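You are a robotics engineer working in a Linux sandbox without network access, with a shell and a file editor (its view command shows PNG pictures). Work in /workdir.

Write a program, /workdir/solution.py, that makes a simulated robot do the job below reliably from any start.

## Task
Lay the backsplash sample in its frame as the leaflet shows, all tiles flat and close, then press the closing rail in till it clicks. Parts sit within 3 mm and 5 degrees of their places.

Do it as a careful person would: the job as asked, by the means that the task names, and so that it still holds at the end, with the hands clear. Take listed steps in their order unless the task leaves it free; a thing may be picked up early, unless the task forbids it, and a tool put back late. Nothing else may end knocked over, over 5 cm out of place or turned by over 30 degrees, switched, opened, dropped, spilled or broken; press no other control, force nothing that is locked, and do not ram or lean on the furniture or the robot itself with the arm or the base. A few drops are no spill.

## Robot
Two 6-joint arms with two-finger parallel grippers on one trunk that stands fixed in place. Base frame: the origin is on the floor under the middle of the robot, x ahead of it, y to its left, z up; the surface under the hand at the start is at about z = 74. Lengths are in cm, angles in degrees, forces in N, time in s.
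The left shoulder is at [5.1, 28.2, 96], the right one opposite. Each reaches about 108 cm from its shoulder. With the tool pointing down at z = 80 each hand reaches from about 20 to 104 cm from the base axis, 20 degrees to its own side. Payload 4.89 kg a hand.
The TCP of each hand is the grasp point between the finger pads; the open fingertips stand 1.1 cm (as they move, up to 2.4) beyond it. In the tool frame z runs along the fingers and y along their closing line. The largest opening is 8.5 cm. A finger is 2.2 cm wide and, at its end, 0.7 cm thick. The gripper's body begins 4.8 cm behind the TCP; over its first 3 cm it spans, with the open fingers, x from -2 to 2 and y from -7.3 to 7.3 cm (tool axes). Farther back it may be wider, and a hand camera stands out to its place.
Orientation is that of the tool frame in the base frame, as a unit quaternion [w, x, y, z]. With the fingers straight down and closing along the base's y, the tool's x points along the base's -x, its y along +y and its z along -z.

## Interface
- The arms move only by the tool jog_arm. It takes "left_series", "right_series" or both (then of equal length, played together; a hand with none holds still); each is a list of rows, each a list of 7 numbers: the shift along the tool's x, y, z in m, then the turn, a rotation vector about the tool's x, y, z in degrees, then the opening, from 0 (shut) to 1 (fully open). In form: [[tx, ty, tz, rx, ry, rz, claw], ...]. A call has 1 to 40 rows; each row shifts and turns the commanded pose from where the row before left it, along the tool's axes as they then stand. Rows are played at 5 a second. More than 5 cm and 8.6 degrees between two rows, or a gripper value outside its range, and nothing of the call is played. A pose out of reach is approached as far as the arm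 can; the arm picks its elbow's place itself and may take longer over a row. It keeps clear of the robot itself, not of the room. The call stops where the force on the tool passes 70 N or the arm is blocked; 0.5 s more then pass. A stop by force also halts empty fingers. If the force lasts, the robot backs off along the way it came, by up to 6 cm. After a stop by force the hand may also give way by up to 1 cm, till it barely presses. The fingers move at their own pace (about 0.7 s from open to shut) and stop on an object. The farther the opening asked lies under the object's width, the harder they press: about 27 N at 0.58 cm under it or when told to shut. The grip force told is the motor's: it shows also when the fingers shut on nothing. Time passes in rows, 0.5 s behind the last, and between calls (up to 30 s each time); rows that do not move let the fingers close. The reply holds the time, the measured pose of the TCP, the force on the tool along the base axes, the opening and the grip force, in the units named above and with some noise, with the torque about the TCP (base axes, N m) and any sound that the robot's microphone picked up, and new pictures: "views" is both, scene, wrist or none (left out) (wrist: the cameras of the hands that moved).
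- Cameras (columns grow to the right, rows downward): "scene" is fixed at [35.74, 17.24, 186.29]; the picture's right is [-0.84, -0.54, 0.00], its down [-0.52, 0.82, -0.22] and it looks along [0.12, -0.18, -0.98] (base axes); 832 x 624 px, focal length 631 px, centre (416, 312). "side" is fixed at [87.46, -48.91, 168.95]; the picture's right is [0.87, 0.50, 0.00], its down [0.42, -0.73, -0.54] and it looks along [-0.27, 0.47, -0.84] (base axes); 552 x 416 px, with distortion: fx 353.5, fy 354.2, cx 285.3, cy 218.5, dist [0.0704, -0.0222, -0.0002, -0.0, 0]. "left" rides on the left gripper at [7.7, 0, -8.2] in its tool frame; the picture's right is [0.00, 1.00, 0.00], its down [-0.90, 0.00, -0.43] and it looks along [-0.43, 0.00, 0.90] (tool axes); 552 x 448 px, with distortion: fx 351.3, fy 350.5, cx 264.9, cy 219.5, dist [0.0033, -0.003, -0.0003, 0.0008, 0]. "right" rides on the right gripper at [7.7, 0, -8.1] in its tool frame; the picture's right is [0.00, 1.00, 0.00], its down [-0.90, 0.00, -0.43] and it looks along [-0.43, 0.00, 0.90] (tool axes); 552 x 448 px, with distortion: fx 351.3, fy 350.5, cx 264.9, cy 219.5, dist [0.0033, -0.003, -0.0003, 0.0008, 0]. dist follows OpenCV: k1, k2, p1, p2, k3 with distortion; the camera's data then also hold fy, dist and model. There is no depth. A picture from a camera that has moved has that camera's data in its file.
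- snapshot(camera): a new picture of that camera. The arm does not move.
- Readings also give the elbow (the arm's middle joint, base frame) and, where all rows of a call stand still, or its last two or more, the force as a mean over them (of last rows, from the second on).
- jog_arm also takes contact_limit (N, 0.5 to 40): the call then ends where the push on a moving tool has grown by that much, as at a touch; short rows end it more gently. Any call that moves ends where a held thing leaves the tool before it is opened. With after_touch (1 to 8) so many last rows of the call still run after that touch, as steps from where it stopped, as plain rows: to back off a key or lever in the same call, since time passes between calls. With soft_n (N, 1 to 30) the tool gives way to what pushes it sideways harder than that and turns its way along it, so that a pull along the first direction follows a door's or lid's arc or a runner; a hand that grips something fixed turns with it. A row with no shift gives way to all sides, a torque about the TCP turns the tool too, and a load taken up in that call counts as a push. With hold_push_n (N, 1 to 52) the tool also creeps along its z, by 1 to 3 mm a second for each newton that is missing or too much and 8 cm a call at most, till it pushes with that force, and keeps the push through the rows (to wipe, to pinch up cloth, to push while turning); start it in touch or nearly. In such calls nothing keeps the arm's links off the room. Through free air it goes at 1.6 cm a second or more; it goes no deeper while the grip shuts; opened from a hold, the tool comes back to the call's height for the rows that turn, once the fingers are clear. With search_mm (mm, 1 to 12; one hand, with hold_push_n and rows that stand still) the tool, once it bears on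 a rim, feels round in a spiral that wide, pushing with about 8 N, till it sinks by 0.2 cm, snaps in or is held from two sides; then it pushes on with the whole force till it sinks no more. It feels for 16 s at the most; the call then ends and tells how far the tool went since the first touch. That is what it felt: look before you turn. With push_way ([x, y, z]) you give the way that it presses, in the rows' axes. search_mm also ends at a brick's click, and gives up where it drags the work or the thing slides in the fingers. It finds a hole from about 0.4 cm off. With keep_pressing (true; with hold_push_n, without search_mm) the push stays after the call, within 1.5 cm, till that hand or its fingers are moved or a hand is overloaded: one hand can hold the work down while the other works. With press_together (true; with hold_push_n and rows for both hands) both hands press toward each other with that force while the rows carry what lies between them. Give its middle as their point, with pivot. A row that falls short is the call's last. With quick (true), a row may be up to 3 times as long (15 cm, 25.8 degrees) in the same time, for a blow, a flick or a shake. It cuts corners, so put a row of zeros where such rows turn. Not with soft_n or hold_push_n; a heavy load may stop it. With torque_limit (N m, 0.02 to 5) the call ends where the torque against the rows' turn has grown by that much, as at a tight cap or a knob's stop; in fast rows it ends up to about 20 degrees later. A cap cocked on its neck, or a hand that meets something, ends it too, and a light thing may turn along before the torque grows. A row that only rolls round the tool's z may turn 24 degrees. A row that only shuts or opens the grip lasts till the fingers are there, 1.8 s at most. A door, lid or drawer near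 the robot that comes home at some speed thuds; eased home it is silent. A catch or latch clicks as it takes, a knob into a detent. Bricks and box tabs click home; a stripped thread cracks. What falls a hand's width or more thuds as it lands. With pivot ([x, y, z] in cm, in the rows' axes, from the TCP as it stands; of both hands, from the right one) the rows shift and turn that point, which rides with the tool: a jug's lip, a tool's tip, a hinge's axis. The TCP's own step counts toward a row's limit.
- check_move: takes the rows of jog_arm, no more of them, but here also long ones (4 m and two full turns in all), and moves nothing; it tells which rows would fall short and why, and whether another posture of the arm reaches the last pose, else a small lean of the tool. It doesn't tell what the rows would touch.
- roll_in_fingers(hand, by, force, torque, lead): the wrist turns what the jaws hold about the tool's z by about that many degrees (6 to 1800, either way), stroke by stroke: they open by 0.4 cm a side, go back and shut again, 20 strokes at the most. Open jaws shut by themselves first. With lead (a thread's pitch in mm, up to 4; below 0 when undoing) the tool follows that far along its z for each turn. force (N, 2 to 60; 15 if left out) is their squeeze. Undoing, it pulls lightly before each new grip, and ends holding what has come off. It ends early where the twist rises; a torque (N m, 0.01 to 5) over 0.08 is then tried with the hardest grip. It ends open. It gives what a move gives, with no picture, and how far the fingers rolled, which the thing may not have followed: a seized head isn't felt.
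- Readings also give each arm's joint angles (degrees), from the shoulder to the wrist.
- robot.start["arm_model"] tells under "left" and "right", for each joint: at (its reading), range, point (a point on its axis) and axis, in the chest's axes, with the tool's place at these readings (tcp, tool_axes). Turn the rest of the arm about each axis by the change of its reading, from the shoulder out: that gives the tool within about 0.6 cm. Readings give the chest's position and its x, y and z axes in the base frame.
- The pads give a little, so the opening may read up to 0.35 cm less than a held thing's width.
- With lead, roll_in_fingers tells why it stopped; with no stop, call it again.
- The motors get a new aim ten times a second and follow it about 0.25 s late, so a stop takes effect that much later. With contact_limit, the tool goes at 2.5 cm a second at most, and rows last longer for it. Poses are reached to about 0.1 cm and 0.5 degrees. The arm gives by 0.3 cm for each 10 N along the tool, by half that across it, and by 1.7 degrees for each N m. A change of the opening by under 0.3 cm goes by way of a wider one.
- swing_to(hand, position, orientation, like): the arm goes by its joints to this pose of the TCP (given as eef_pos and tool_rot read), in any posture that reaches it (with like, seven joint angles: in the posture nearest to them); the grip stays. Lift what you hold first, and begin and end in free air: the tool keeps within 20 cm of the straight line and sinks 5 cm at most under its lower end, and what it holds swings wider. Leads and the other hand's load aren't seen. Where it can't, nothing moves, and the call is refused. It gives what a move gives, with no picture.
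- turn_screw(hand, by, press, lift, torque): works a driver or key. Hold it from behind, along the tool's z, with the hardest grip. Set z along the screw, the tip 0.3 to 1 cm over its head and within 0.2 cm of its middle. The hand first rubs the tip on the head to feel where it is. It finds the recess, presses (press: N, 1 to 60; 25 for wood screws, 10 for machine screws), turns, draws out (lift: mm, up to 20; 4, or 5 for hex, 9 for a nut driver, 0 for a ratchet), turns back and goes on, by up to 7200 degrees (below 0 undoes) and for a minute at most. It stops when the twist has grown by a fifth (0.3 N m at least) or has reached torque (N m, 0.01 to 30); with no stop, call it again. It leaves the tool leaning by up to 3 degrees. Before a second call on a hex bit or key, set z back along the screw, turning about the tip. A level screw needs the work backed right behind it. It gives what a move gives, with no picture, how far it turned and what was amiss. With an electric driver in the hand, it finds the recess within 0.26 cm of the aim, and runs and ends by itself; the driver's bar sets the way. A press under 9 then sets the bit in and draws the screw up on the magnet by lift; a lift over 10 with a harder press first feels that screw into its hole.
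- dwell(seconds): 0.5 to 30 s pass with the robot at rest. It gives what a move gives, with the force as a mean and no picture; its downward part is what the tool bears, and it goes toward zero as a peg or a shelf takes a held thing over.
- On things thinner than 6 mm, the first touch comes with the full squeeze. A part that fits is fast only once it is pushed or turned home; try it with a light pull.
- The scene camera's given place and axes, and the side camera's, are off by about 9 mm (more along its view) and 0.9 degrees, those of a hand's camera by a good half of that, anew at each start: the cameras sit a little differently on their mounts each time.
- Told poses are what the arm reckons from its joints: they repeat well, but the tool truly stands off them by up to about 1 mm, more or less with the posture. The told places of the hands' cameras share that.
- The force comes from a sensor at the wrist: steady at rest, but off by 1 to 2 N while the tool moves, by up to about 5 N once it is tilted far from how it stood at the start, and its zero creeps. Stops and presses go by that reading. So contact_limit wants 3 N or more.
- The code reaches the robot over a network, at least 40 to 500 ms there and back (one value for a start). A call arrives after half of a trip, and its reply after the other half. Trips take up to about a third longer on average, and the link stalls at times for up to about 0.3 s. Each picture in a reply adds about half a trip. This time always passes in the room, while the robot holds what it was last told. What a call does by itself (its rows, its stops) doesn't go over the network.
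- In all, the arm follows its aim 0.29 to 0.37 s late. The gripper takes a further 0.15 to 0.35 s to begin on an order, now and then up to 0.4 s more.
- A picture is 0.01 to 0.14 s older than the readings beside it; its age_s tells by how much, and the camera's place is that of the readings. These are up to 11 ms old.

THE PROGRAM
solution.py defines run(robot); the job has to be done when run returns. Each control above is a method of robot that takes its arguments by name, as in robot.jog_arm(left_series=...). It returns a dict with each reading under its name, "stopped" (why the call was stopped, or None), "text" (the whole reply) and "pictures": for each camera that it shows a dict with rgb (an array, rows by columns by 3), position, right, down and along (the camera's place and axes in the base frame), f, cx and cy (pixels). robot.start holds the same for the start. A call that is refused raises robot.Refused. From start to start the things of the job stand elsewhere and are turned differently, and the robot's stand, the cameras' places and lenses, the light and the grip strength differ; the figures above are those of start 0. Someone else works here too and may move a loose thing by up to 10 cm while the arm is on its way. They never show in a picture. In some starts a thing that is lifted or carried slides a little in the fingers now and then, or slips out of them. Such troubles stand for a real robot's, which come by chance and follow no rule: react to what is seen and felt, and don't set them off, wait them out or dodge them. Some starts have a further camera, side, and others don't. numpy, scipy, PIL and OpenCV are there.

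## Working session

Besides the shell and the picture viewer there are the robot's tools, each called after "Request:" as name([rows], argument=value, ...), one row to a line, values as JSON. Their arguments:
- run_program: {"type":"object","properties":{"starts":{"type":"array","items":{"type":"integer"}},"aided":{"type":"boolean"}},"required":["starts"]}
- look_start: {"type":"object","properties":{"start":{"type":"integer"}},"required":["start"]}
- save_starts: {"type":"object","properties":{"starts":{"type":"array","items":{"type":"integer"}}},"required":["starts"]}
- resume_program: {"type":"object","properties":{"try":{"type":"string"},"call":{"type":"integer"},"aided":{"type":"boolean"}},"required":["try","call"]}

Start 0 reads:
t: 0.0
left_eef_pos: [69.12, 24.25, 100.62]
left_tool_rot: [0.0, 0.001, 1.0, 0.0]
left_wrist_force: [0.0, 0.0, 0.0]
left_wrist_torque: [0.0, 0.0, 0.0]
left_width: 8.53
left_grip_force: 0.1
left_joint angles: [3.9, 22.6, 0.0, 82.7, 105.4, 90.0, 3.8]
left_elbow: [22.3, 40.21, 135.19]
right_eef_pos: [53.23, -17.62, 103.98]
right_tool_rot: [0.0, 0.001, 1.0, 0.0]
right_wrist_force: [0.0, 0.0, 0.0]
right_wrist_torque: [0.0, 0.0, 0.0]
right_width: 8.53
right_grip_force: 0.1
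right_joint angles: [12.7, 4.8, 0.0, 100.2, 105.1, 90.0, 12.8]
right_elbow: [9.31, -40.49, 138.32]
chest position: [-0.0, -0.02, 96.0]
chest axes: [[1.0, -0.0004, 0.0], [0.0004, 1.0, 0.0], [0.0, 0.0, 1.0]]
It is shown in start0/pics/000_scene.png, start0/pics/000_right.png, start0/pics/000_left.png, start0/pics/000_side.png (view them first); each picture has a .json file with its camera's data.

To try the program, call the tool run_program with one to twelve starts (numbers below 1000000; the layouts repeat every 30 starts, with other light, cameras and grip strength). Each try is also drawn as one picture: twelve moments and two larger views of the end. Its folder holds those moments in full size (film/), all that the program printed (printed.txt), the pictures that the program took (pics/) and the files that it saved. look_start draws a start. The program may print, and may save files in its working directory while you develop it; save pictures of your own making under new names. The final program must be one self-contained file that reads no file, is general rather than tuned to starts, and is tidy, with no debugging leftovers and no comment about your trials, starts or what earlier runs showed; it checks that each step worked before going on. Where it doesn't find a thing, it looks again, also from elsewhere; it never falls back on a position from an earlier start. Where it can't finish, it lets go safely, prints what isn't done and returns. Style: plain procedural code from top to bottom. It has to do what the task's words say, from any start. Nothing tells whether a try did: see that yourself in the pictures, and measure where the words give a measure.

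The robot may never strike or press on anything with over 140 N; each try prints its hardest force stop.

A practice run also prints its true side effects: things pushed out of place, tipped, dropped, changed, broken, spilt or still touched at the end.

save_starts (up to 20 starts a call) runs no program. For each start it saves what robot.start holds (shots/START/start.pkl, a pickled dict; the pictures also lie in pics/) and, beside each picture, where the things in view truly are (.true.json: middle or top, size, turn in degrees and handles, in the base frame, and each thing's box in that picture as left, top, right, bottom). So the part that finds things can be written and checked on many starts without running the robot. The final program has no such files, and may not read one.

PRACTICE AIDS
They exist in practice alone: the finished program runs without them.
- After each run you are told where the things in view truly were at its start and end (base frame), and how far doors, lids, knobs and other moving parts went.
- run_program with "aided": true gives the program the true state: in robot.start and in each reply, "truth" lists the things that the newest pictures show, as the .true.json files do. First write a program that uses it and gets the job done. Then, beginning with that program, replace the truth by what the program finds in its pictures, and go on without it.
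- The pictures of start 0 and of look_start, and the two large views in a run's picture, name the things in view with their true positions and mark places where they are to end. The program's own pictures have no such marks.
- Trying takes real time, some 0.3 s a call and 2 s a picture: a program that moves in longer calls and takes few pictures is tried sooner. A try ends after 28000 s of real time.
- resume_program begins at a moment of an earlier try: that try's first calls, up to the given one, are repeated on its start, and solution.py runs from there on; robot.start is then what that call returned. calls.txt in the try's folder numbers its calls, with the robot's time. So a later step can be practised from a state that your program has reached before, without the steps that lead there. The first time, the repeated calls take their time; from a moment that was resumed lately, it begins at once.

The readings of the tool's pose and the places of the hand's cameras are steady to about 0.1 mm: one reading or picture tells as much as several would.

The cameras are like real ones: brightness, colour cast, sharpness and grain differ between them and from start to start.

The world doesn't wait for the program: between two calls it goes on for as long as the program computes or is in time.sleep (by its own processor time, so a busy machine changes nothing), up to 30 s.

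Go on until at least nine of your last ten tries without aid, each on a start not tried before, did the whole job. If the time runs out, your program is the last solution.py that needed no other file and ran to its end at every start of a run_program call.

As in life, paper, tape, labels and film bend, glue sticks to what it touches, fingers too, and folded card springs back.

```bash
cd /workdir; ls -laR . | head -50; cat start0/pics/*.json; nproc; free -g; python3 -c "import cv2, numpy, scipy; print(cv2.__version__, numpy.__version__, scipy.__version__)"
```

```text
.:
total 16
drwxr-xr-x  4 agent agent 4096 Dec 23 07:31 .
drwxr-xr-x 22 root  root  4096 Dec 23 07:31 ..
drwxr-xr-x  2 agent agent 4096 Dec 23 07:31 pics
drwxr-xr-x  3 agent agent 4096 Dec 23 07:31 start0

./pics:
total 8
drwxr-xr-x 2 agent agent 4096 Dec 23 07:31 .
drwxr-xr-x 4 agent agent 4096 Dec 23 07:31 ..

./start0:
total 12
drwxr-xr-x 3 agent agent 4096 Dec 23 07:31 .
drwxr-xr-x 4 agent agent 4096 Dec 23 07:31 ..
drwxr-xr-x 2 agent agent 4096 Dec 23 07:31 pics

./start0/pics:
total 1716
drwxr-xr-x 2 agent agent   4096 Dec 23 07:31 .
drwxr-xr-x 3 agent agent   4096 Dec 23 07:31 ..
-rw-r--r-- 1 agent agent    272 Jan  1  1970 000_left.json
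-rw-r--r-- 1 agent agent 257292 Jan  1  1970 000_left.png
-rw-r--r-- 1 agent agent    269 Jan  1  1970 000_right.json
-rw-r--r-- 1 agent agent 347108 Jan  1  1970 000_right.png
-rw-r--r-- 1 agent agent    196 Jan  1  1970 000_scene.json
-rw-r--r-- 1 agent agent 792306 Jan  1  1970 000_scene.png
-rw-r--r-- 1 agent agent    273 Jan  1  1970 000_side.json
-rw-r--r-- 1 agent agent 328119 Jan  1  1970 000_side.png
{"position": [61.39, 24.48, 108.73], "right": [0.0013, 1.0, -0.002], "down": [0.9026, -0.0003, 0.4305], "along": [0.4305, -0.0023, -0.9026], "f": 351.3, "cx": 264.9, "cy": 219.5, "fy": 350.5, "dist": [0.0033, -0.003, -0.0003, 0.0008, 0], "model": "radial", "age_s": 0.106}{"position": [45.6, -17.6, 112.05], "right": [0.0017, 1.0, -0.0014], "down": [0.9024, -0.0009, 0.431], "along": [0.431, -0.002, -0.9024], "f": 351.3, "cx": 264.9, "cy": 219.5, "fy": 350.5, "dist": [0.0033, -0.003, -0.0003, 0.0008, 0], "model": "radial", "age_s": 0.081}{"position": [35.74, 17.24, 186.29], "right": [-0.8439, -0.5365, 0.0], "down": [-0.5236, 0.8237, -0.2177], "along": [0.1168, -0.1837, -0.976], "f": 630.6, "cx": 416.0, "cy": 312.0, "age_s": 0.104}{"position": [87.46, -48.91, 168.95], "right": [0.8678, 0.4969, 0.0], "down": [0.4186, -0.7312, -0.5386], "along": [-0.2676, 0.4674, -0.8426], "f": 353.5, "cx": 285.3, "cy": 218.5, "fy": 354.2, "dist": [0.0704, -0.0222, -0.0002, -0.0, 0], "model": "radial", "age_s": 0.086}2
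               total        used        free      shared  buff/cache   available
Mem:               3           0           3           0           0           3
Swap:              0           0           0
4.12.0 2.3.5 1.16.1
```

View /workdir/start0/pics/000_scene.png

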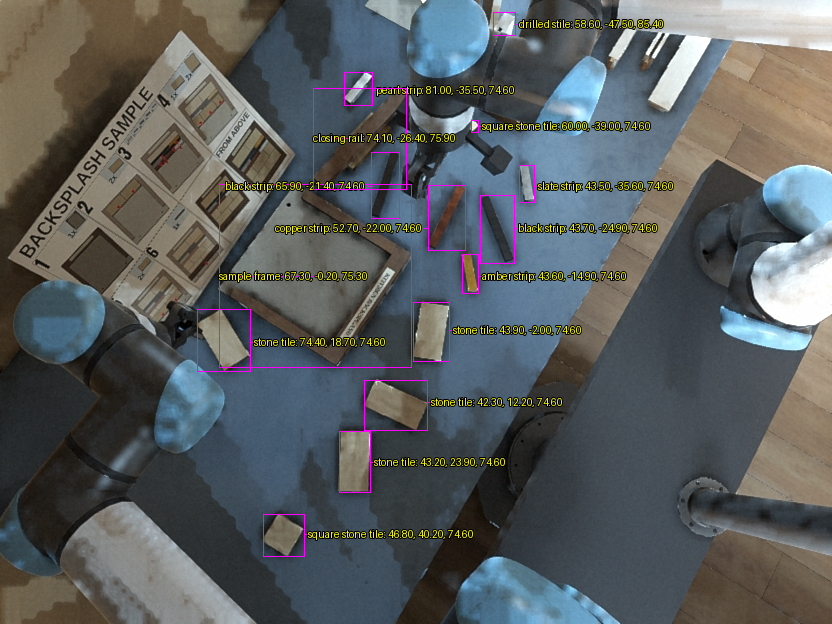

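View /workdir/start0/pics/000_right.png

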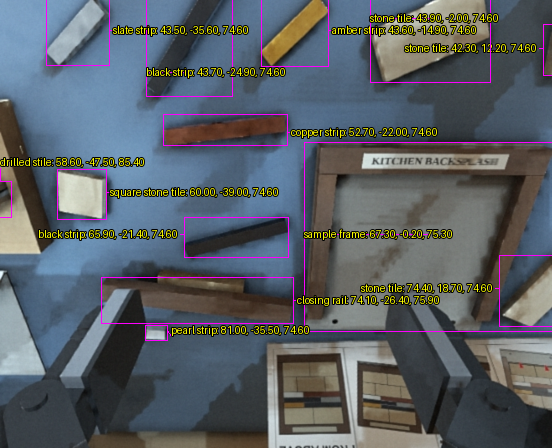

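View /workdir/start0/pics/000_left.png

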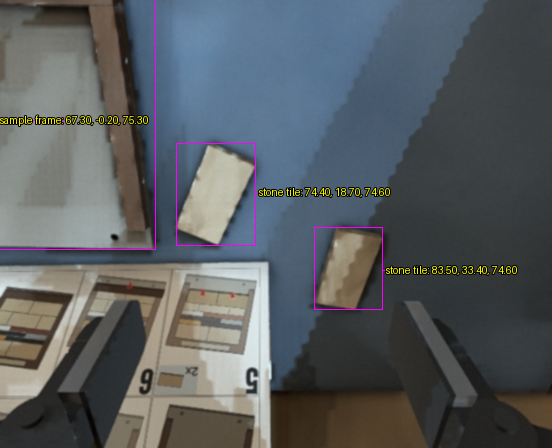

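View /workdir/start0/pics/000_side.png

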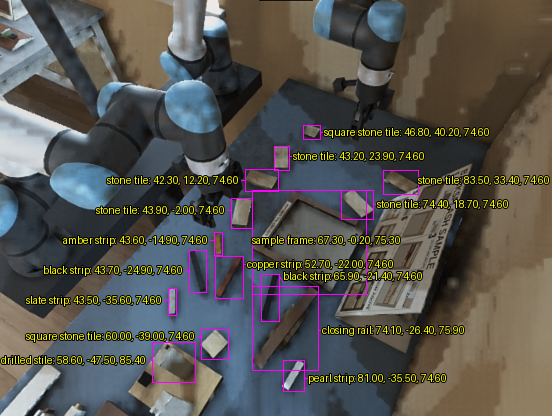

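Request:
save_starts(starts=[0,1,2,3,4,5,6,7,8,9,10,11,12,13,14,15,16,17,18,19])

```text
shots/0: start.pkl, pics/000_scene.true.json, pics/000_right.true.json, pics/000_left.true.json, pics/000_side.true.json
shots/1: start.pkl, pics/000_scene.true.json, pics/000_right.true.json, pics/000_left.true.json, pics/000_side.true.json
shots/2: start.pkl, pics/000_scene.true.json, pics/000_right.true.json, pics/000_left.true.json, pics/000_side.true.json
shots/3: start.pkl, pics/000_scene.true.json, pics/000_right.true.json, pics/000_left.true.json, pics/000_side.true.json
shots/4: start.pkl, pics/000_scene.true.json, pics/000_right.true.json, pics/000_left.true.json, pics/000_side.true.json
shots/5: start.pkl, pics/000_scene.true.json, pics/000_right.true.json, pics/000_left.true.json, pics/000_side.true.json
shots/6: start.pkl, pics/000_scene.true.json, pics/000_right.true.json, pics/000_left.true.json, pics/000_side.true.json
shots/7: start.pkl, pics/000_scene.true.json, pics/000_right.true.json, pics/000_left.true.json, pics/000_side.true.json
shots/8: start.pkl, pics/000_scene.true.json, pics/000_right.true.json, pics/000_left.true.json, pics/000_side.true.json
shots/9: start.pkl, pics/000_scene.true.json, pics/000_right.true.json, pics/000_left.true.json, pics/000_side.true.json
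shots/10: start.pkl, pics/000_scene.true.json, pics/000_right.true.json, pics/000_left.true.json, pics/000_side.true.json
shots/11: start.pkl, pics/000_scene.true.json, pics/000_right.true.json, pics/000_left.true.json, pics/000_side.true.json
shots/12: start.pkl, pics/000_scene.true.json, pics/000_right.true.json, pics/000_left.true.json, pics/000_side.true.json
shots/13: start.pkl, pics/000_scene.true.json, pics/000_right.true.json, pics/000_left.true.json, pics/000_side.true.json
shots/14: start.pkl, pics/000_scene.true.json, pics/000_right.true.json, pics/000_left.true.json, pics/000_side.true.json
shots/15: start.pkl, pics/000_scene.true.json, pics/000_right.true.json, pics/000_left.true.json, pics/000_side.true.json
shots/16: start.pkl, pics/000_scene.true.json, pics/000_right.true.json, pics/000_left.true.json, pics/000_side.true.json
shots/17: start.pkl, pics/000_scene.true.json, pics/000_right.true.json, pics/000_left.true.json, pics/000_side.true.json
shots/18: start.pkl, pics/000_scene.true.json, pics/000_right.true.json, pics/000_left.true.json, pics/000_side.true.json
shots/19: start.pkl, pics/000_scene.true.json, pics/000_right.true.json, pics/000_left.true.json, pics/000_side.true.json
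```

Request:
save_starts(starts=[20,21,22,23,24,25,26,27,28,29])

```text
shots/20: start.pkl, pics/000_scene.true.json, pics/000_right.true.json, pics/000_left.true.json, pics/000_side.true.json
shots/21: start.pkl, pics/000_scene.true.json, pics/000_right.true.json, pics/000_left.true.json, pics/000_side.true.json
shots/22: start.pkl, pics/000_scene.true.json, pics/000_right.true.json, pics/000_left.true.json, pics/000_side.true.json
shots/23: start.pkl, pics/000_scene.true.json, pics/000_right.true.json, pics/000_left.true.json, pics/000_side.true.json
shots/24: start.pkl, pics/000_scene.true.json, pics/000_right.true.json, pics/000_left.true.json, pics/000_side.true.json
shots/25: start.pkl, pics/000_scene.true.json, pics/000_right.true.json, pics/000_left.true.json, pics/000_side.true.json
shots/26: start.pkl, pics/000_scene.true.json, pics/000_right.true.json, pics/000_left.true.json, pics/000_side.true.json
shots/27: start.pkl, pics/000_scene.true.json, pics/000_right.true.json, pics/000_left.true.json, pics/000_side.true.json
shots/28: start.pkl, pics/000_scene.true.json, pics/000_right.true.json, pics/000_left.true.json, pics/000_side.true.json
shots/29: start.pkl, pics/000_scene.true.json, pics/000_right.true.json, pics/000_left.true.json, pics/000_side.true.json
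```

```bash
cd /workdir; ls shots/0 shots/0/pics shots/1/pics; cat shots/0/pics/000_scene.true.json; python3 -c "
import pickle
s=pickle.load(open('shots/0/start.pkl','rb'))
for k,v in s.items():
    if k=='pictures':
        for c,p in v.items(): print(c,{a:(b.shape if hasattr(b,'shape') and a=='rgb' else b) for a,b in p.items()})
    else: print(k,repr(v))
"
```

```text
shots/0:
pics
start.pkl

shots/0/pics:
000_left.json
000_left.png
000_left.true.json
000_right.json
000_right.png
000_right.true.json
000_scene.json
000_scene.png
000_scene.true.json
000_side.json
000_side.png
000_side.true.json

shots/1/pics:
000_left.json
000_left.png
000_left.true.json
000_right.json
000_right.png
000_right.true.json
000_scene.json
000_scene.png
000_scene.true.json
000_side.json
000_side.png
000_side.true.json
{"time_s": 0.0, "things": [{"name": "sample frame", "centre": [67.3, -0.2, 75.3], "size": [24.0, 25.8, 2.7], "yaw": 89.0, "tilt": 0, "foot_top_z": [74.0, 76.7], "box": [219, 184, 411, 367]}, {"name": "stone tile", "centre": [42.3, 12.2, 74.6], "size": [10.0, 5.0, 1.2], "yaw": -173.0, "tilt": 0, "foot_top_z": [74.0, 75.2], "box": [364, 380, 427, 430]}, {"name": "stone tile", "centre": [43.2, 23.9, 74.6], "size": [10.0, 5.0, 1.2], "yaw": -59.0, "tilt": 0, "foot_top_z": [74.0, 75.2], "box": [339, 431, 370, 492]}, {"name": "black strip", "centre": [43.7, -24.9, 74.6], "size": [13.0, 1.6, 1.2], "yaw": 141.0, "tilt": 0, "foot_top_z": [74.0, 75.2], "box": [480, 195, 514, 263]}, {"name": "amber strip", "centre": [43.6, -14.9, 74.6], "size": [7.0, 1.6, 1.2], "yaw": 131.0, "tilt": 0, "foot_top_z": [74.0, 75.2], "box": [462, 254, 478, 293]}, {"name": "slate strip", "centre": [43.5, -35.6, 74.6], "size": [7.0, 1.6, 1.2], "yaw": 129.0, "tilt": 0, "foot_top_z": [74.0, 75.2], "box": [519, 165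, 534, 202]}, {"name": "black strip", "centre": [65.9, -21.4, 74.6], "size": [13.0, 1.6, 1.2], "yaw": -74.0, "tilt": 0, "foot_top_z": [74.0, 75.2], "box": [371, 152, 399, 218]}, {"name": "copper strip", "centre": [52.7, -22.0, 74.6], "size": [13.0, 1.6, 1.2], "yaw": 96.0, "tilt": 0, "foot_top_z": [74.0, 75.2], "box": [428, 185, 465, 250]}, {"name": "pearl strip", "centre": [81.0, -35.5, 74.6], "size": [7.0, 1.6, 1.2], "yaw": 86.0, "tilt": 0, "foot_top_z": [74.0, 75.2], "box": [344, 72, 372, 105]}, {"name": "square stone tile", "centre": [46.8, 40.2, 74.6], "size": [5.0, 5.0, 1.2], "yaw": -178.0, "tilt": 0, "foot_top_z": [74.0, 75.2], "box": [263, 514, 304, 556]}, {"name": "stone tile", "centre": [43.9, -2.0, 74.6], "size": [10.0, 5.0, 1.2], "yaw": -67.0, "tilt": 0, "foot_top_z": [74.0, 75.2], "box": [413, 302, 449, 361]}, {"name": "square stone tile", "centre": [60.0, -39.0, 74.6], "size": [5.0, 5.0, 1.2], "yaw": 168.0, "tilt": 0, "foot_top_z": [74.0, 75.2], "box": [471, 120, 478, 132]}, {"name": "stone tile", "centre": [74.4, 18.7, 74.6], "size": [10.0, 5.0, 1.2], "yaw": -25.0, "tilt": 0, "foot_top_z": [74.0, 75.2], "box": [197, 309, 250, 371]}, {"name": "stone tile", "centre": [83.5, 33.4, 74.6], "size": [10.0, 5.0, 1.2], "yaw": -11.0, "tilt": 0, "foot_top_z": [74.0, 75.2]}, {"name": "closing rail", "centre": [74.1, -26.4, 75.9], "size": [24.0, 2.8, 2.5], "yaw": -99.0, "tilt": 0, "foot_top_z": [74.7, 77.2], "box": [313, 88, 406, 189]}, {"name": "drilled stile", "centre": [58.6, -47.5, 85.4], "size": [3.8, 21.2, 1.9], "yaw": -90.0, "tilt": 90, "foot_top_z": [74.8, 96.0], "box": [493, 12, 515, 35]}]}stopped None
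text 't: 0.0\nleft_eef_pos: [69.12, 24.25, 100.62]\nleft_tool_rot: [0.0, 0.001, 1.0, 0.0]\nleft_wrist_force: [0.0, 0.0, 0.0]\nleft_wrist_torque: [0.0, 0.0, 0.0]\nleft_width: 8.53\nleft_grip_force: 0.1\nleft_joint angles: [3.9, 22.6, 0.0, 82.7, 105.4, 90.0, 3.8]\nleft_elbow: [22.3, 40.21, 135.19]\nright_eef_pos: [53.23, -17.62, 103.98]\nright_tool_rot: [0.0, 0.001, 1.0, 0.0]\nright_wrist_force: [0.0, 0.0, 0.0]\nright_wrist_torque: [0.0, 0.0, 0.0]\nright_width: 8.53\nright_grip_force: 0.1\nright_joint angles: [12.7, 4.8, 0.0, 100.2, 105.1, 90.0, 12.8]\nright_elbow: [9.31, -40.49, 138.32]\nchest position: [-0.0, -0.02, 96.0]\nchest axes: [[1.0, -0.0004, 0.0], [0.0004, 1.0, 0.0], [0.0, 0.0, 1.0]]'
t 0.0
left_eef_pos [69.12, 24.25, 100.62]
left_tool_rot [0.0, 0.001, 1.0, 0.0]
left_wrist_force [0.0, 0.0, 0.0]
left_wrist_torque [0.0, 0.0, 0.0]
left_width 8.53
left_grip_force 0.1
left_joint angles [3.9, 22.6, 0.0, 82.7, 105.4, 90.0, 3.8]
left_elbow [22.3, 40.21, 135.19]
right_eef_pos [53.23, -17.62, 103.98]
right_tool_rot [0.0, 0.001, 1.0, 0.0]
right_wrist_force [0.0, 0.0, 0.0]
right_wrist_torque [0.0, 0.0, 0.0]
right_width 8.53
right_grip_force 0.1
right_joint angles [12.7, 4.8, 0.0, 100.2, 105.1, 90.0, 12.8]
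right_elbow [9.31, -40.49, 138.32]
chest position [-0.0, -0.02, 96.0]
chest axes [[1.0, -0.0004, 0.0], [0.0004, 1.0, 0.0], [0.0, 0.0, 1.0]]
scene {'position': array([ 35.74,  17.24, 186.29]), 'right': array([-0.8439, -0.5365,  0.    ]), 'down': array([-0.5236,  0.8237, -0.2177]), 'along': array([ 0.1168, -0.1837, -0.976 ]), 'f': 630.6, 'cx': 416.0, 'cy': 312.0, 'age_s': 0.104, 'rgb': (624, 832, 3)}
right {'position': array([ 45.6 , -17.6 , 112.05]), 'right': array([ 0.0017,  1.    , -0.0014]), 'down': array([ 9.024e-01, -9.000e-04,  4.310e-01]), 'along': array([ 0.431 , -0.002 , -0.9024]), 'f': 351.3, 'cx': 264.9, 'cy': 219.5, 'fy': 350.5, 'dist': array([ 0.0033, -0.003 , -0.0003,  0.0008,  0.    ]), 'model': 'radial', 'age_s': 0.081, 'rgb': (448, 552, 3)}
left {'position': array([ 61.39,  24.48, 108.73]), 'right': array([ 0.0013,  1.    , -0.002 ]), 'down': array([ 9.026e-01, -3.000e-04,  4.305e-01]), 'along': array([ 0.4305, -0.0023, -0.9026]), 'f': 351.3, 'cx': 264.9, 'cy': 219.5, 'fy': 350.5, 'dist': array([ 0.0033, -0.003 , -0.0003,  0.0008,  0.    ]), 'model': 'radial', 'age_s': 0.106, 'rgb': (448, 552, 3)}
side {'position': array([ 87.46, -48.91, 168.95]), 'right': array([0.8678, 0.4969, 0.    ]), 'down': array([ 0.4186, -0.7312, -0.5386]), 'along': array([-0.2676,  0.4674, -0.8426]), 'f': 353.5, 'cx': 285.3, 'cy': 218.5, 'fy': 354.2, 'dist': array([ 0.0704, -0.0222, -0.0002, -0.    ,  0.    ]), 'model': 'radial', 'age_s': 0.086, 'rgb': (416, 552, 3)}
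arm_model {'left': {'at': [3.86, 22.63, 0.0, 82.74, 105.36, 89.99, 3.79], 'range': [[-170.0, 170.0], [-95.0, 112.0], [0.0, 0.0], [2.0, 164.0], [-66.0, 273.0], [-170.0, 170.0], [-175.0, 175.0]], 'point': [[6.0, 42.0, 0.0], [5.07, 28.23, 0.0], [5.07, 28.23, 0.0], [22.27, 40.2, 39.23], [59.98, 37.66, 28.84], [59.13, 24.99, 28.84], [69.1, 24.31, 18.84]], 'axis': [[0.0, 0.0, -1.0], [0.0672, 0.9977, 0.0], [0.0, 0.0, 0.0], [0.0672, 0.9977, 0.0], [-0.0672, -0.9977, 0.0], [0.9977, -0.0672, -0.0002], [0.0002, 0.0002, 1.0]], 'slides': [False, False, False, False, False, False, False], 'tcp': [69.1, 24.31, 4.63], 'tool_axes': [[-1.0, 0.0011, 0.0002], [0.0011, 1.0, -0.0002], [-0.0002, -0.0002, -1.0]]}, 'right': {'at': [12.73, 4.84, 0.0, 100.2, 105.06, 90.0, 12.81], 'range': [[-170.0, 170.0], [-95.0, 112.0], [0.0, 0.0], [2.0, 164.0], [-66.0, 273.0], [-170.0, 170.0], [-175.0, 175.0]], 'point': [[6.0, -42.0, 0.0], [2.96, -28.54, 0.0], [2.96, -28.54, 0.0], [9.34, -40.53, 42.35], [46.27, -32.19, 32.18], [43.47, -19.8, 32.18], [53.23, -17.59, 22.18]], 'axis': [[0.0, 0.0, 1.0], [-0.2203, 0.9754, 0.0], [0.0, 0.0, 0.0], [-0.2203, 0.9754, 0.0], [0.2203, -0.9754, 0.0], [-0.9754, -0.2203, -0.0005], [0.0005, 0.0001, -1.0]], 'slides': [False, False, False, False, False, False, False], 'tcp': [53.24, -17.59, 7.98], 'tool_axes': [[-1.0, 0.0014, -0.0005], [0.0014, 1.0, 0.0001], [0.0005, 0.0001, -1.0]]}}
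```

```bash
cd /workdir; cat > truth.py <<'E'
import json,glob,pickle
def truth(s):
    out=[]
    for f in sorted(glob.glob(f'shots/{s}/pics/*.true.json')):
        for t in json.load(open(f))['things']:
            if not any(o['name']==t['name'] and o['centre']==t['centre'] for o in out): out.append(t)
    return out
def start(s): return pickle.load(open(f'shots/{s}/start.pkl','rb'))
E
python3 -c "
from truth import *
for s in range(30):
    st=start(s)
    print('==',s,list(st['pictures']),st['left_eef_pos'],st['right_eef_pos'],st['chest position'], st['pictures']['scene']['position'], st['pictures']['scene']['f'])
    print('; '.join(f\"{t['name']} {t['centre'][:2]} {t['size'][0]} {t['yaw']:.0f}\" for t in sorted(truth(s),key=lambda t:t['name'])))
" | head -c 14000
```

```text
== 0 ['scene', 'right', 'left', 'side'] [69.12, 24.25, 100.62] [53.23, -17.62, 103.98] [-0.0, -0.02, 96.0] [ 35.74  17.24 186.29] 630.6
amber strip [43.6, -14.9] 7.0 131; black strip [43.7, -24.9] 13.0 141; black strip [65.9, -21.4] 13.0 -74; closing rail [74.1, -26.4] 24.0 -99; copper strip [52.7, -22.0] 13.0 96; drilled stile [58.6, -47.5] 3.8 -90; pearl strip [81.0, -35.5] 7.0 86; sample frame [67.3, -0.2] 24.0 89; slate strip [43.5, -35.6] 7.0 129; square stone tile [46.8, 40.2] 5.0 -178; square stone tile [60.0, -39.0] 5.0 168; stone tile [42.3, 12.2] 10.0 -173; stone tile [43.2, 23.9] 10.0 -59; stone tile [43.9, -2.0] 10.0 -67; stone tile [74.4, 18.7] 10.0 -25; stone tile [83.5, 33.4] 10.0 -11
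== 1 ['scene', 'right', 'left', 'side'] [67.63, 31.9, 107.51] [58.64, -18.88, 100.93] [-0.0, -0.01, 96.0] [ 40.58   6.79 194.26] 770.5
amber strip [62.2, -32.5] 7.0 34; black strip [42.0, -24.9] 13.0 13; black strip [67.2, -22.1] 13.0 -175; closing rail [78.4, -32.6] 24.0 -91; copper strip [36.9, -7.9] 13.0 73; pearl strip [51.2, -33.3] 7.0 -126; rail holder [78.4, -32.6] 11.0 -91; sample frame [66.8, -4.2] 24.0 8; slate strip [62.1, -43.9] 7.0 45; square stone tile [86.4, 38.0] 5.0 -101; square stone tile [41.9, -38.0] 5.0 -110; stone tile [38.3, 7.7] 10.0 -87; stone tile [33.2, 22.7] 10.0 -117; stone tile [64.1, 17.0] 10.0 -90; stone tile [52.4, 31.5] 10.0 63; stone tile [76.8, 19.8] 10.0 -98
== 2 ['scene', 'right', 'left', 'side'] [50.56, 24.13, 107.59] [63.63, -15.73, 101.54] [-0.0, 0.0, 95.99] [ 79.01   6.94 189.68] 677.1
amber strip [61.3, -34.7] 7.0 -173; black strip [52.4, -16.9] 13.0 -33; black strip [71.9, -16.3] 13.0 -110; closing rail [82.6, -22.8] 24.0 -90; copper strip [61.2, -21.1] 13.0 -87; drilled stile [63.6, -42.5] 3.8 -90; pearl strip [43.6, -26.7] 7.0 -28; sample frame [70.8, 6.1] 24.0 -88; slate strip [45.7, 8.3] 7.0 168; square stone tile [43.4, 37.4] 5.0 -91; square stone tile [76.4, -37.9] 5.0 -20; stone tile [61.2, 25.0] 10.0 -89; stone tile [62.4, 39.8] 10.0 -96; stone tile [72.3, 26.7] 10.0 14; stone tile [53.0, 28.1] 10.0 -90; stone tile [87.9, 35.5] 10.0 58
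== 3 ['scene', 'right', 'left', 'side'] [52.11, 28.3, 108.0] [66.98, -33.77, 108.34] [0.01, 0.02, 96.0] [ 55.5   -3.49 192.43] 626.3
amber strip [55.6, -34.2] 7.0 -82; black strip [33.2, -18.6] 13.0 10; black strip [61.7, -26.1] 13.0 82; closing rail [78.3, -34.8] 24.0 -94; copper strip [71.9, -31.8] 13.0 94; drilled stile [58.6, -52.5] 3.8 -90; pearl strip [49.4, -27.8] 7.0 79; sample frame [67.8, -4.0] 24.0 -89; slate strip [43.5, -34.7] 7.0 -71; square stone tile [83.2, 27.1] 5.0 -97; square stone tile [46.5, -17.8] 5.0 66; stone tile [47.9, 24.6] 10.0 50; stone tile [37.9, 10.7] 10.0 99; stone tile [61.6, 16.0] 10.0 -24; stone tile [66.9, 28.1] 10.0 -81; stone tile [57.5, 41.0] 10.0 -84
== 4 ['scene', 'right', 'left', 'side'] [59.74, 36.91, 108.64] [54.11, -14.59, 107.8] [-0.01, -0.0, 96.0] [ 38.39  38.47 190.99] 551.6
amber strip [49.6, 4.2] 7.0 -120; black strip [64.3, -25.4] 13.0 97; black strip [78.7, -19.6] 13.0 66; closing rail [87.0, -24.4] 24.0 -94; copper strip [69.2, -16.2] 13.0 -86; drilled stile [68.6, -42.5] 3.8 -90; pearl strip [78.5, -35.3] 7.0 -148; sample frame [76.6, 4.9] 24.0 -94; slate strip [45.6, -10.4] 7.0 -58; square stone tile [47.2, 41.0] 5.0 90; square stone tile [47.4, -27.5] 5.0 101; stone tile [57.6, 16.5] 10.0 -92; stone tile [52.6, 30.2] 10.0 0; stone tile [86.3, 27.3] 10.0 159; stone tile [69.1, 48.9] 10.0 139; stone tile [99.5, 46.4] 10.0 63
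== 5 ['scene', 'right', 'left', 'side'] [61.36, 37.88, 102.75] [62.48, -15.75, 109.06] [-0.01, 0.0, 95.99] [ 21.9    5.09 184.25] 716.4
amber strip [56.4, -31.4] 7.0 -175; black strip [48.7, 3.0] 13.0 106; black strip [73.1, -18.8] 13.0 -121; closing rail [82.0, -26.9] 24.0 -83; copper strip [64.8, -15.1] 13.0 -81; drilled stile [63.6, -42.5] 3.8 -90; pearl strip [45.6, -11.2] 7.0 -124; sample frame [70.4, 8.2] 24.0 -80; slate strip [73.1, -33.1] 7.0 132; square stone tile [83.7, 46.7] 5.0 -80; square stone tile [55.4, -20.2] 5.0 149; stone tile [49.0, 30.7] 10.0 -120; stone tile [57.1, 52.3] 10.0 -72; stone tile [71.3, 30.5] 10.0 0; stone tile [70.9, 43.4] 10.0 -53; stone tile [86.6, 32.6] 10.0 178
== 6 ['scene', 'right', 'left', 'side'] [65.47, 35.06, 98.51] [55.76, -25.07, 101.69] [0.0, -0.01, 95.98] [ 36.41   1.8  187.91] 614.9
amber strip [35.3, -25.6] 7.0 -97; black strip [44.5, -24.3] 13.0 56; black strip [67.2, -18.8] 13.0 56; closing rail [75.8, -27.0] 24.0 -92; copper strip [58.3, -19.3] 13.0 -78; drilled stile [58.6, -42.5] 3.8 -90; pearl strip [88.7, -24.0] 7.0 -180; sample frame [62.6, 4.1] 24.0 -87; slate strip [53.8, -34.0] 7.0 4; square stone tile [90.4, 35.6] 5.0 93; square stone tile [42.4, -12.2] 5.0 -59; stone tile [59.4, 24.9] 10.0 -161; stone tile [46.5, 38.8] 10.0 -31; stone tile [67.8, 39.1] 10.0 -72; stone tile [39.0, 15.8] 10.0 -104; stone tile [73.1, 26.7] 10.0 155
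== 7 ['scene', 'right', 'left', 'side'] [52.95, 27.35, 98.32] [52.42, -19.88, 103.56] [0.0, 0.01, 96.01] [ 78.02  -5.61 226.01] 857.2
amber strip [50.9, -30.2] 7.0 2; black strip [47.0, -10.3] 13.0 65; black strip [70.7, -26.7] 13.0 -98; closing rail [76.5, -33.8] 24.0 -89; copper strip [39.7, -43.4] 13.0 128; drilled stile [58.6, -52.5] 3.8 -90; pearl strip [64.7, -43.6] 7.0 63; sample frame [66.4, -5.3] 24.0 -92; slate strip [63.9, -34.1] 7.0 88; square stone tile [58.1, 25.9] 5.0 150; square stone tile [60.2, -25.4] 5.0 -116; stone tile [41.0, 3.2] 10.0 -158; stone tile [52.9, 40.9] 10.0 -138; stone tile [70.8, 13.8] 10.0 -96; stone tile [75.9, 40.4] 10.0 111; stone tile [56.9, 14.0] 10.0 1
== 8 ['scene', 'right', 'left', 'side'] [55.08, 30.46, 98.91] [58.81, -22.75, 103.96] [0.01, 0.02, 96.0] [ 12.98   3.21 179.07] 783.5
amber strip [44.7, -24.6] 7.0 -73; black strip [61.9, -16.8] 13.0 31; black strip [42.4, -38.2] 13.0 21; closing rail [77.6, -27.8] 24.0 -90; copper strip [41.5, 2.9] 13.0 -162; drilled stile [58.6, -47.5] 3.8 -90; pearl strip [68.9, -33.4] 7.0 2; sample frame [67.1, 1.5] 24.0 -89; slate strip [47.3, -9.1] 7.0 25; square stone tile [80.7, 30.6] 5.0 167; square stone tile [71.2, -42.5] 5.0 5; stone tile [46.4, 15.7] 10.0 -163; stone tile [45.9, 25.6] 10.0 -8; stone tile [60.8, 22.9] 10.0 -107; stone tile [63.3, 37.6] 10.0 -70; stone tile [73.5, 21.9] 10.0 10
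== 9 ['scene', 'right', 'left', 'side'] [53.58, 16.52, 102.75] [53.59, -25.78, 104.58] [0.02, 0.02, 95.99] [ 26.24  -0.44 184.49] 857.2
amber strip [62.5, -27.4] 7.0 125; black strip [54.5, -26.6] 13.0 -77; black strip [69.7, -30.9] 13.0 -94; closing rail [77.9, -31.6] 24.0 -85; copper strip [39.9, -31.1] 13.0 -122; drilled stile [58.6, -52.5] 3.8 -90; pearl strip [54.8, -40.3] 7.0 83; sample frame [66.9, -4.6] 24.0 -86; slate strip [47.4, -22.5] 7.0 83; square stone tile [83.0, 23.6] 5.0 82; square stone tile [70.0, -43.2] 5.0 -65; stone tile [38.9, 10.7] 10.0 165; stone tile [47.2, 30.4] 10.0 47; stone tile [82.7, 32.9] 10.0 -34; stone tile [57.2, 17.1] 10.0 103; stone tile [71.1, 16.9] 10.0 -54
== 10 ['scene', 'right', 'left', 'side'] [48.46, 35.15, 100.42] [54.86, -11.09, 108.05] [0.01, -0.0, 95.99] [ 33.26  21.29 187.01] 816.7
amber strip [58.1, -34.4] 7.0 -157; black strip [54.8, -19.3] 13.0 163; black strip [44.2, -5.4] 13.0 47; closing rail [77.4, -24.1] 24.0 -92; copper strip [39.4, -21.9] 13.0 -91; drilled stile [58.6, -42.5] 3.8 -90; pearl strip [49.1, -28.7] 7.0 -1; sample frame [65.6, 4.2] 24.0 -91; slate strip [69.1, -16.1] 7.0 -31; square stone tile [67.4, 22.5] 5.0 82; square stone tile [67.1, -31.7] 5.0 144; stone tile [45.3, 26.1] 10.0 95; stone tile [41.6, 10.0] 10.0 29; stone tile [54.4, 37.5] 10.0 111; stone tile [76.1, 42.3] 10.0 -103; stone tile [76.2, 23.9] 10.0 -76
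== 11 ['scene', 'right', 'left', 'side'] [66.06, 40.82, 102.77] [56.02, -21.78, 100.92] [-0.02, -0.0, 96.0] [ 24.66  14.52 183.66] 762.3
amber strip [47.5, -33.0] 7.0 92; black strip [45.2, -15.3] 13.0 -28; black strip [60.8, -20.1] 13.0 -104; closing rail [70.4, -24.3] 24.0 -106; copper strip [55.1, -17.3] 13.0 -89; drilled stile [53.6, -42.5] 3.8 -90; pearl strip [34.8, -36.5] 7.0 -140; sample frame [60.0, 7.0] 24.0 -89; slate strip [43.0, -22.8] 7.0 9; square stone tile [66.8, 39.5] 5.0 176; square stone tile [82.7, -31.9] 5.0 -167; stone tile [38.0, 12.6] 10.0 47; stone tile [56.9, 41.1] 10.0 -116; stone tile [48.2, 27.6] 10.0 5; stone tile [65.4, 27.8] 10.0 110; stone tile [83.2, 35.1] 10.0 139
== 12 ['scene', 'right', 'left', 'side'] [60.95, 25.74, 104.44] [59.63, -22.75, 106.39] [0.0, 0.01, 96.0] [ 21.78  24.7  218.34] 857.2
amber strip [56.1, -38.9] 7.0 -154; black strip [58.8, -26.2] 13.0 -53; black strip [67.9, -31.4] 13.0 -105; closing rail [76.6, -35.3] 24.0 -90; copper strip [43.0, -18.3] 13.0 83; drilled stile [58.6, -52.5] 3.8 -90; pearl strip [48.6, -23.3] 7.0 66; sample frame [67.2, -4.4] 24.0 -87; slate strip [44.7, -37.0] 7.0 -49; square stone tile [55.2, 26.9] 5.0 53; square stone tile [83.4, -32.7] 5.0 -6; stone tile [85.3, 37.0] 10.0 -166; stone tile [36.6, 20.5] 10.0 128; stone tile [40.1, -4.2] 10.0 130; stone tile [59.9, 15.4] 10.0 108; stone tile [70.2, 25.4] 10.0 -83
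== 13 ['scene', 'right', 'left', 'side'] [67.0, 27.04, 104.37] [53.25, -28.62, 107.0] [-0.01, -0.01, 96.01] [ 70.71   7.08 185.86] 565.2
amber strip [67.2, -40.3] 7.0 -94; black strip [56.1, -30.8] 13.0 -140; black strip [75.7, -26.8] 13.0 -103; closing rail [82.8, -37.9] 24.0 -87; copper strip [67.3, -27.4] 13.0 -60; drilled stile [63.6, -52.5] 3.8 -90; pearl strip [37.3, -36.6] 7.0 54; sample frame [69.7, -3.9] 24.0 -87; slate strip [44.1, -30.5] 7.0 86; square stone tile [94.6, 19.5] 5.0 125; square stone tile [72.5, -42.6] 5.0 88; stone tile [51.5, 22.8] 10.0 -148; stone tile [49.1, 35.7] 10.0 -120; stone tile [67.7, 19.0] 10.0 -59; stone tile [46.8, 0.3] 10.0 -116; stone tile [78.4, 17.1] 10.0 -92
== 14 ['scene', 'right', 'left', 'side'] [69.48, 27.32, 98.81] [53.49, -16.55, 98.23] [-0.01, -0.01, 95.99] [ 64.15  22.39 188.29] 660.3
amber strip [65.6, -39.0] 7.0 179; black strip [42.4, -17.8] 13.0 -107; black strip [67.6, -29.6] 13.0 136; closing rail [77.4, -32.5] 24.0 -90; copper strip [35.3, -35.1] 13.0 -140; pearl strip [54.7, -30.2] 7.0 29; rail holder [77.4, -32.5] 11.0 -90; sample frame [66.8, -2.1] 24.0 -88; slate strip [56.7, -22.1] 7.0 -138; square stone tile [80.5, 21.2] 5.0 87; square stone tile [57.2, -39.7] 5.0 80; stone tile [46.3, -4.9] 10.0 -5; stone tile [39.5, 9.2] 10.0 35; stone tile [67.5, 22.1] 10.0 -88; stone tile [78.4, 35.4] 10.0 -23; stone tile [47.5, 23.8] 10.0 -58
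== 15 ['scene', 'right', 'left', 'side'] [51.02, 35.79, 104.36] [54.24, -14.12, 98.82] [0.0, 0.0, 96.0] [ 30.86  16.87 183.21] 625.2
amber strip [53.5, -32.1] 7.0 -143; black strip [38.1, 1.7] 13.0 -16; black strip [64.7, -14.8] 13.0 -67; closing rail [72.6, -22.8] 24.0 -90; copper strip [56.4, -20.9] 13.0 -76; pearl strip [81.1, -24.6] 7.0 -110; rail holder [72.6, -22.8] 11.0 -90; sample frame [60.0, 6.2] 24.0 -89; slate strip [31.3, -26.5] 7.0 121; square stone tile [49.3, 41.2] 5.0 143; square stone tile [41.3, -26.0] 5.0 -58; stone tile [36.3, 14.8] 10.0 12; stone tile [49.6, 29.5] 10.0 -27; stone tile [37.0, 44.1] 10.0 -6; stone tile [62.6, 34.0] 10.0 87; stone tile [75.9, 33.1] 10.0 -74
== 16 ['scene', 'right', 'left', 'side'] [64.73, 33.7, 103.63] [65.48, -28.18, 107.61] [0.0, -0.0, 96.0] [ 21.71  19.86 184.79] 798.0
amber strip [88.0, -39.1] 7.0 143; black strip [67.4, -21.8] 13.0 -177; black strip [39.8, -11.4] 13.0 -175; closing rail [77.6, -32.8] 24.0 -90; copper strip [34.0, -25.8] 13.0 35; drilled stile [58.6, -52.5] 3.8 -90; pearl strip [68.6, -31.1] 7.0 33; sample frame [66.5, -5.2] 24.0 -88; slate strip [51.1, -25.1] 7.0 -3; square stone tile [88.7, 31.3] 5.0 -10; square stone tile [62.8, -41.9] 5.0 144; stone tile [68.7, 31.5] 10.0 59; stone tile [52.4, 41.4] 10.0 101; stone tile [62.4, 15.5] 10.0 -86; stone tile [52.8, 28.6] 10.0 166; stone tile [74.2, 15.4] 10.0 -72
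== 17 ['scene', 'right', 'left', 'side'] [63.2, 33.98, 100.31] [63.27, -21.1, 100.51] [0.01, -0.01, 96.0] [ 30.14  28.56 218.28] 857.2
amber strip [56.6, -11.3] 7.0 87; black strip [78.0, -19.7] 13.0 -136; black strip [73.3, -29.0] 13.0 179; closing rail [87.6, -27.8] 24.0 -90; copper strip [43.9, -36.4] 13.0 -95; drilled stile [68.6, -47.5] 3.8 -90; pearl strip [68.5, -21.7] 7.0 73; sample frame [76.8, 2.4] 24.0 -90; slate strip [81.7, -40.2] 7.0 -117; square stone tile [81.4, 22.2] 5.0 119; square stone tile [98.1, -34.6] 5.0 -19; stone tile [53.6, -0.3] 10.0 -95; stone tile [66.9, 25.9] 10.0 -155; stone tile [48.7, 15.4] 10.0 112; stone tile [82.0, 44.3] 10.0 20; stone tile [90.9, 32.1] 10.0 14
== 18 ['scene', 'right', 'left', 'side'] [60.04, 43.49, 107.15] [54.27, -14.01, 99.17] [-0.0, 0.01, 95.99] [ 22.44  -1.62 221.69] 851.5
amber strip [40.0, -19.8] 7.0 84; black strip [45.8, 13.6] 13.0 101; black strip [42.6, -36.5] 13.0 164; closing rail [68.2, -30.3] 24.0 -70; copper strip [52.1, -18.9] 13.0 173; pearl strip [40.9, -4.3] 7.0 -5; rail holder [68.2, -30.3] 11.0 -70; sample frame [64.7, 0.7] 24.0 -93; slate strip [54.3, -34.2] 7.0 -157; square stone tile [45.4, 32.4] 5.0 -110; square stone tile [57.2, -26.2] 5.0 -166; stone tile [56.9, 24.5] 10.0 -83; stone tile [33.4, 16.1] 10.0 25; stone tile [79.2, 34.2] 10.0 104; stone tile [68.3, 38.6] 10.0 -150; stone tile [67.9, 22.9] 10.0 -98
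== 19 ['scene', 'right', 'left', 'side'] [61.85, 23.54, 106.11] [53.88, -15.53, 98.55] [-0.0, -0.0, 95.99] [ 21.31  -8.63 187.12] 659.2
amber strip [36.9, -38.9] 7.0 52; black strip [39.0, -18.7] 13.0 51; black strip [67.6, -25.1] 13.0 87; closing rail [80.3, -36.3] 24.0 -91; copper strip [55.6, -37.6] 13.0 -98; drilled stile [58.6, -52.5] 3.8 -90; pearl strip [53.4, -20.7] 7.0 147; sample frame [63.6, -4.2] 24.0 -90; slate strip [47.6, -32.1] 7.0 57; square stone tile [55.8, 33.1] 5.0 -42; square stone tile [69.8, -37.6] 5.0 -167; stone tile [37.4, 6.2] 10.0 84; stone tile [51.8, 16.2Exception ignored on flushing sys.stdout:
BrokenPipeError: [Errno 32] Broken pipe
```

```bash
cd /workdir; python3 -c "
from truth import *
import cv2,numpy as np
for k in range(5):
    ims=[]
    for s in range(k*6,k*6+6):
        im=start(s)['pictures']['scene']['rgb'][:,:,::-1].copy()
        im=cv2.resize(im,(666,500),interpolation=cv2.INTER_AREA)
        cv2.putText(im,str(s),(5,25),0,1,(0,255,255),2)
        ims.append(im)
    cv2.imwrite(f'pics/m{k}.png',np.vstack([np.hstack(ims[:3]),np.hstack(ims[3:])]))
"
```

```text
(no output)
```

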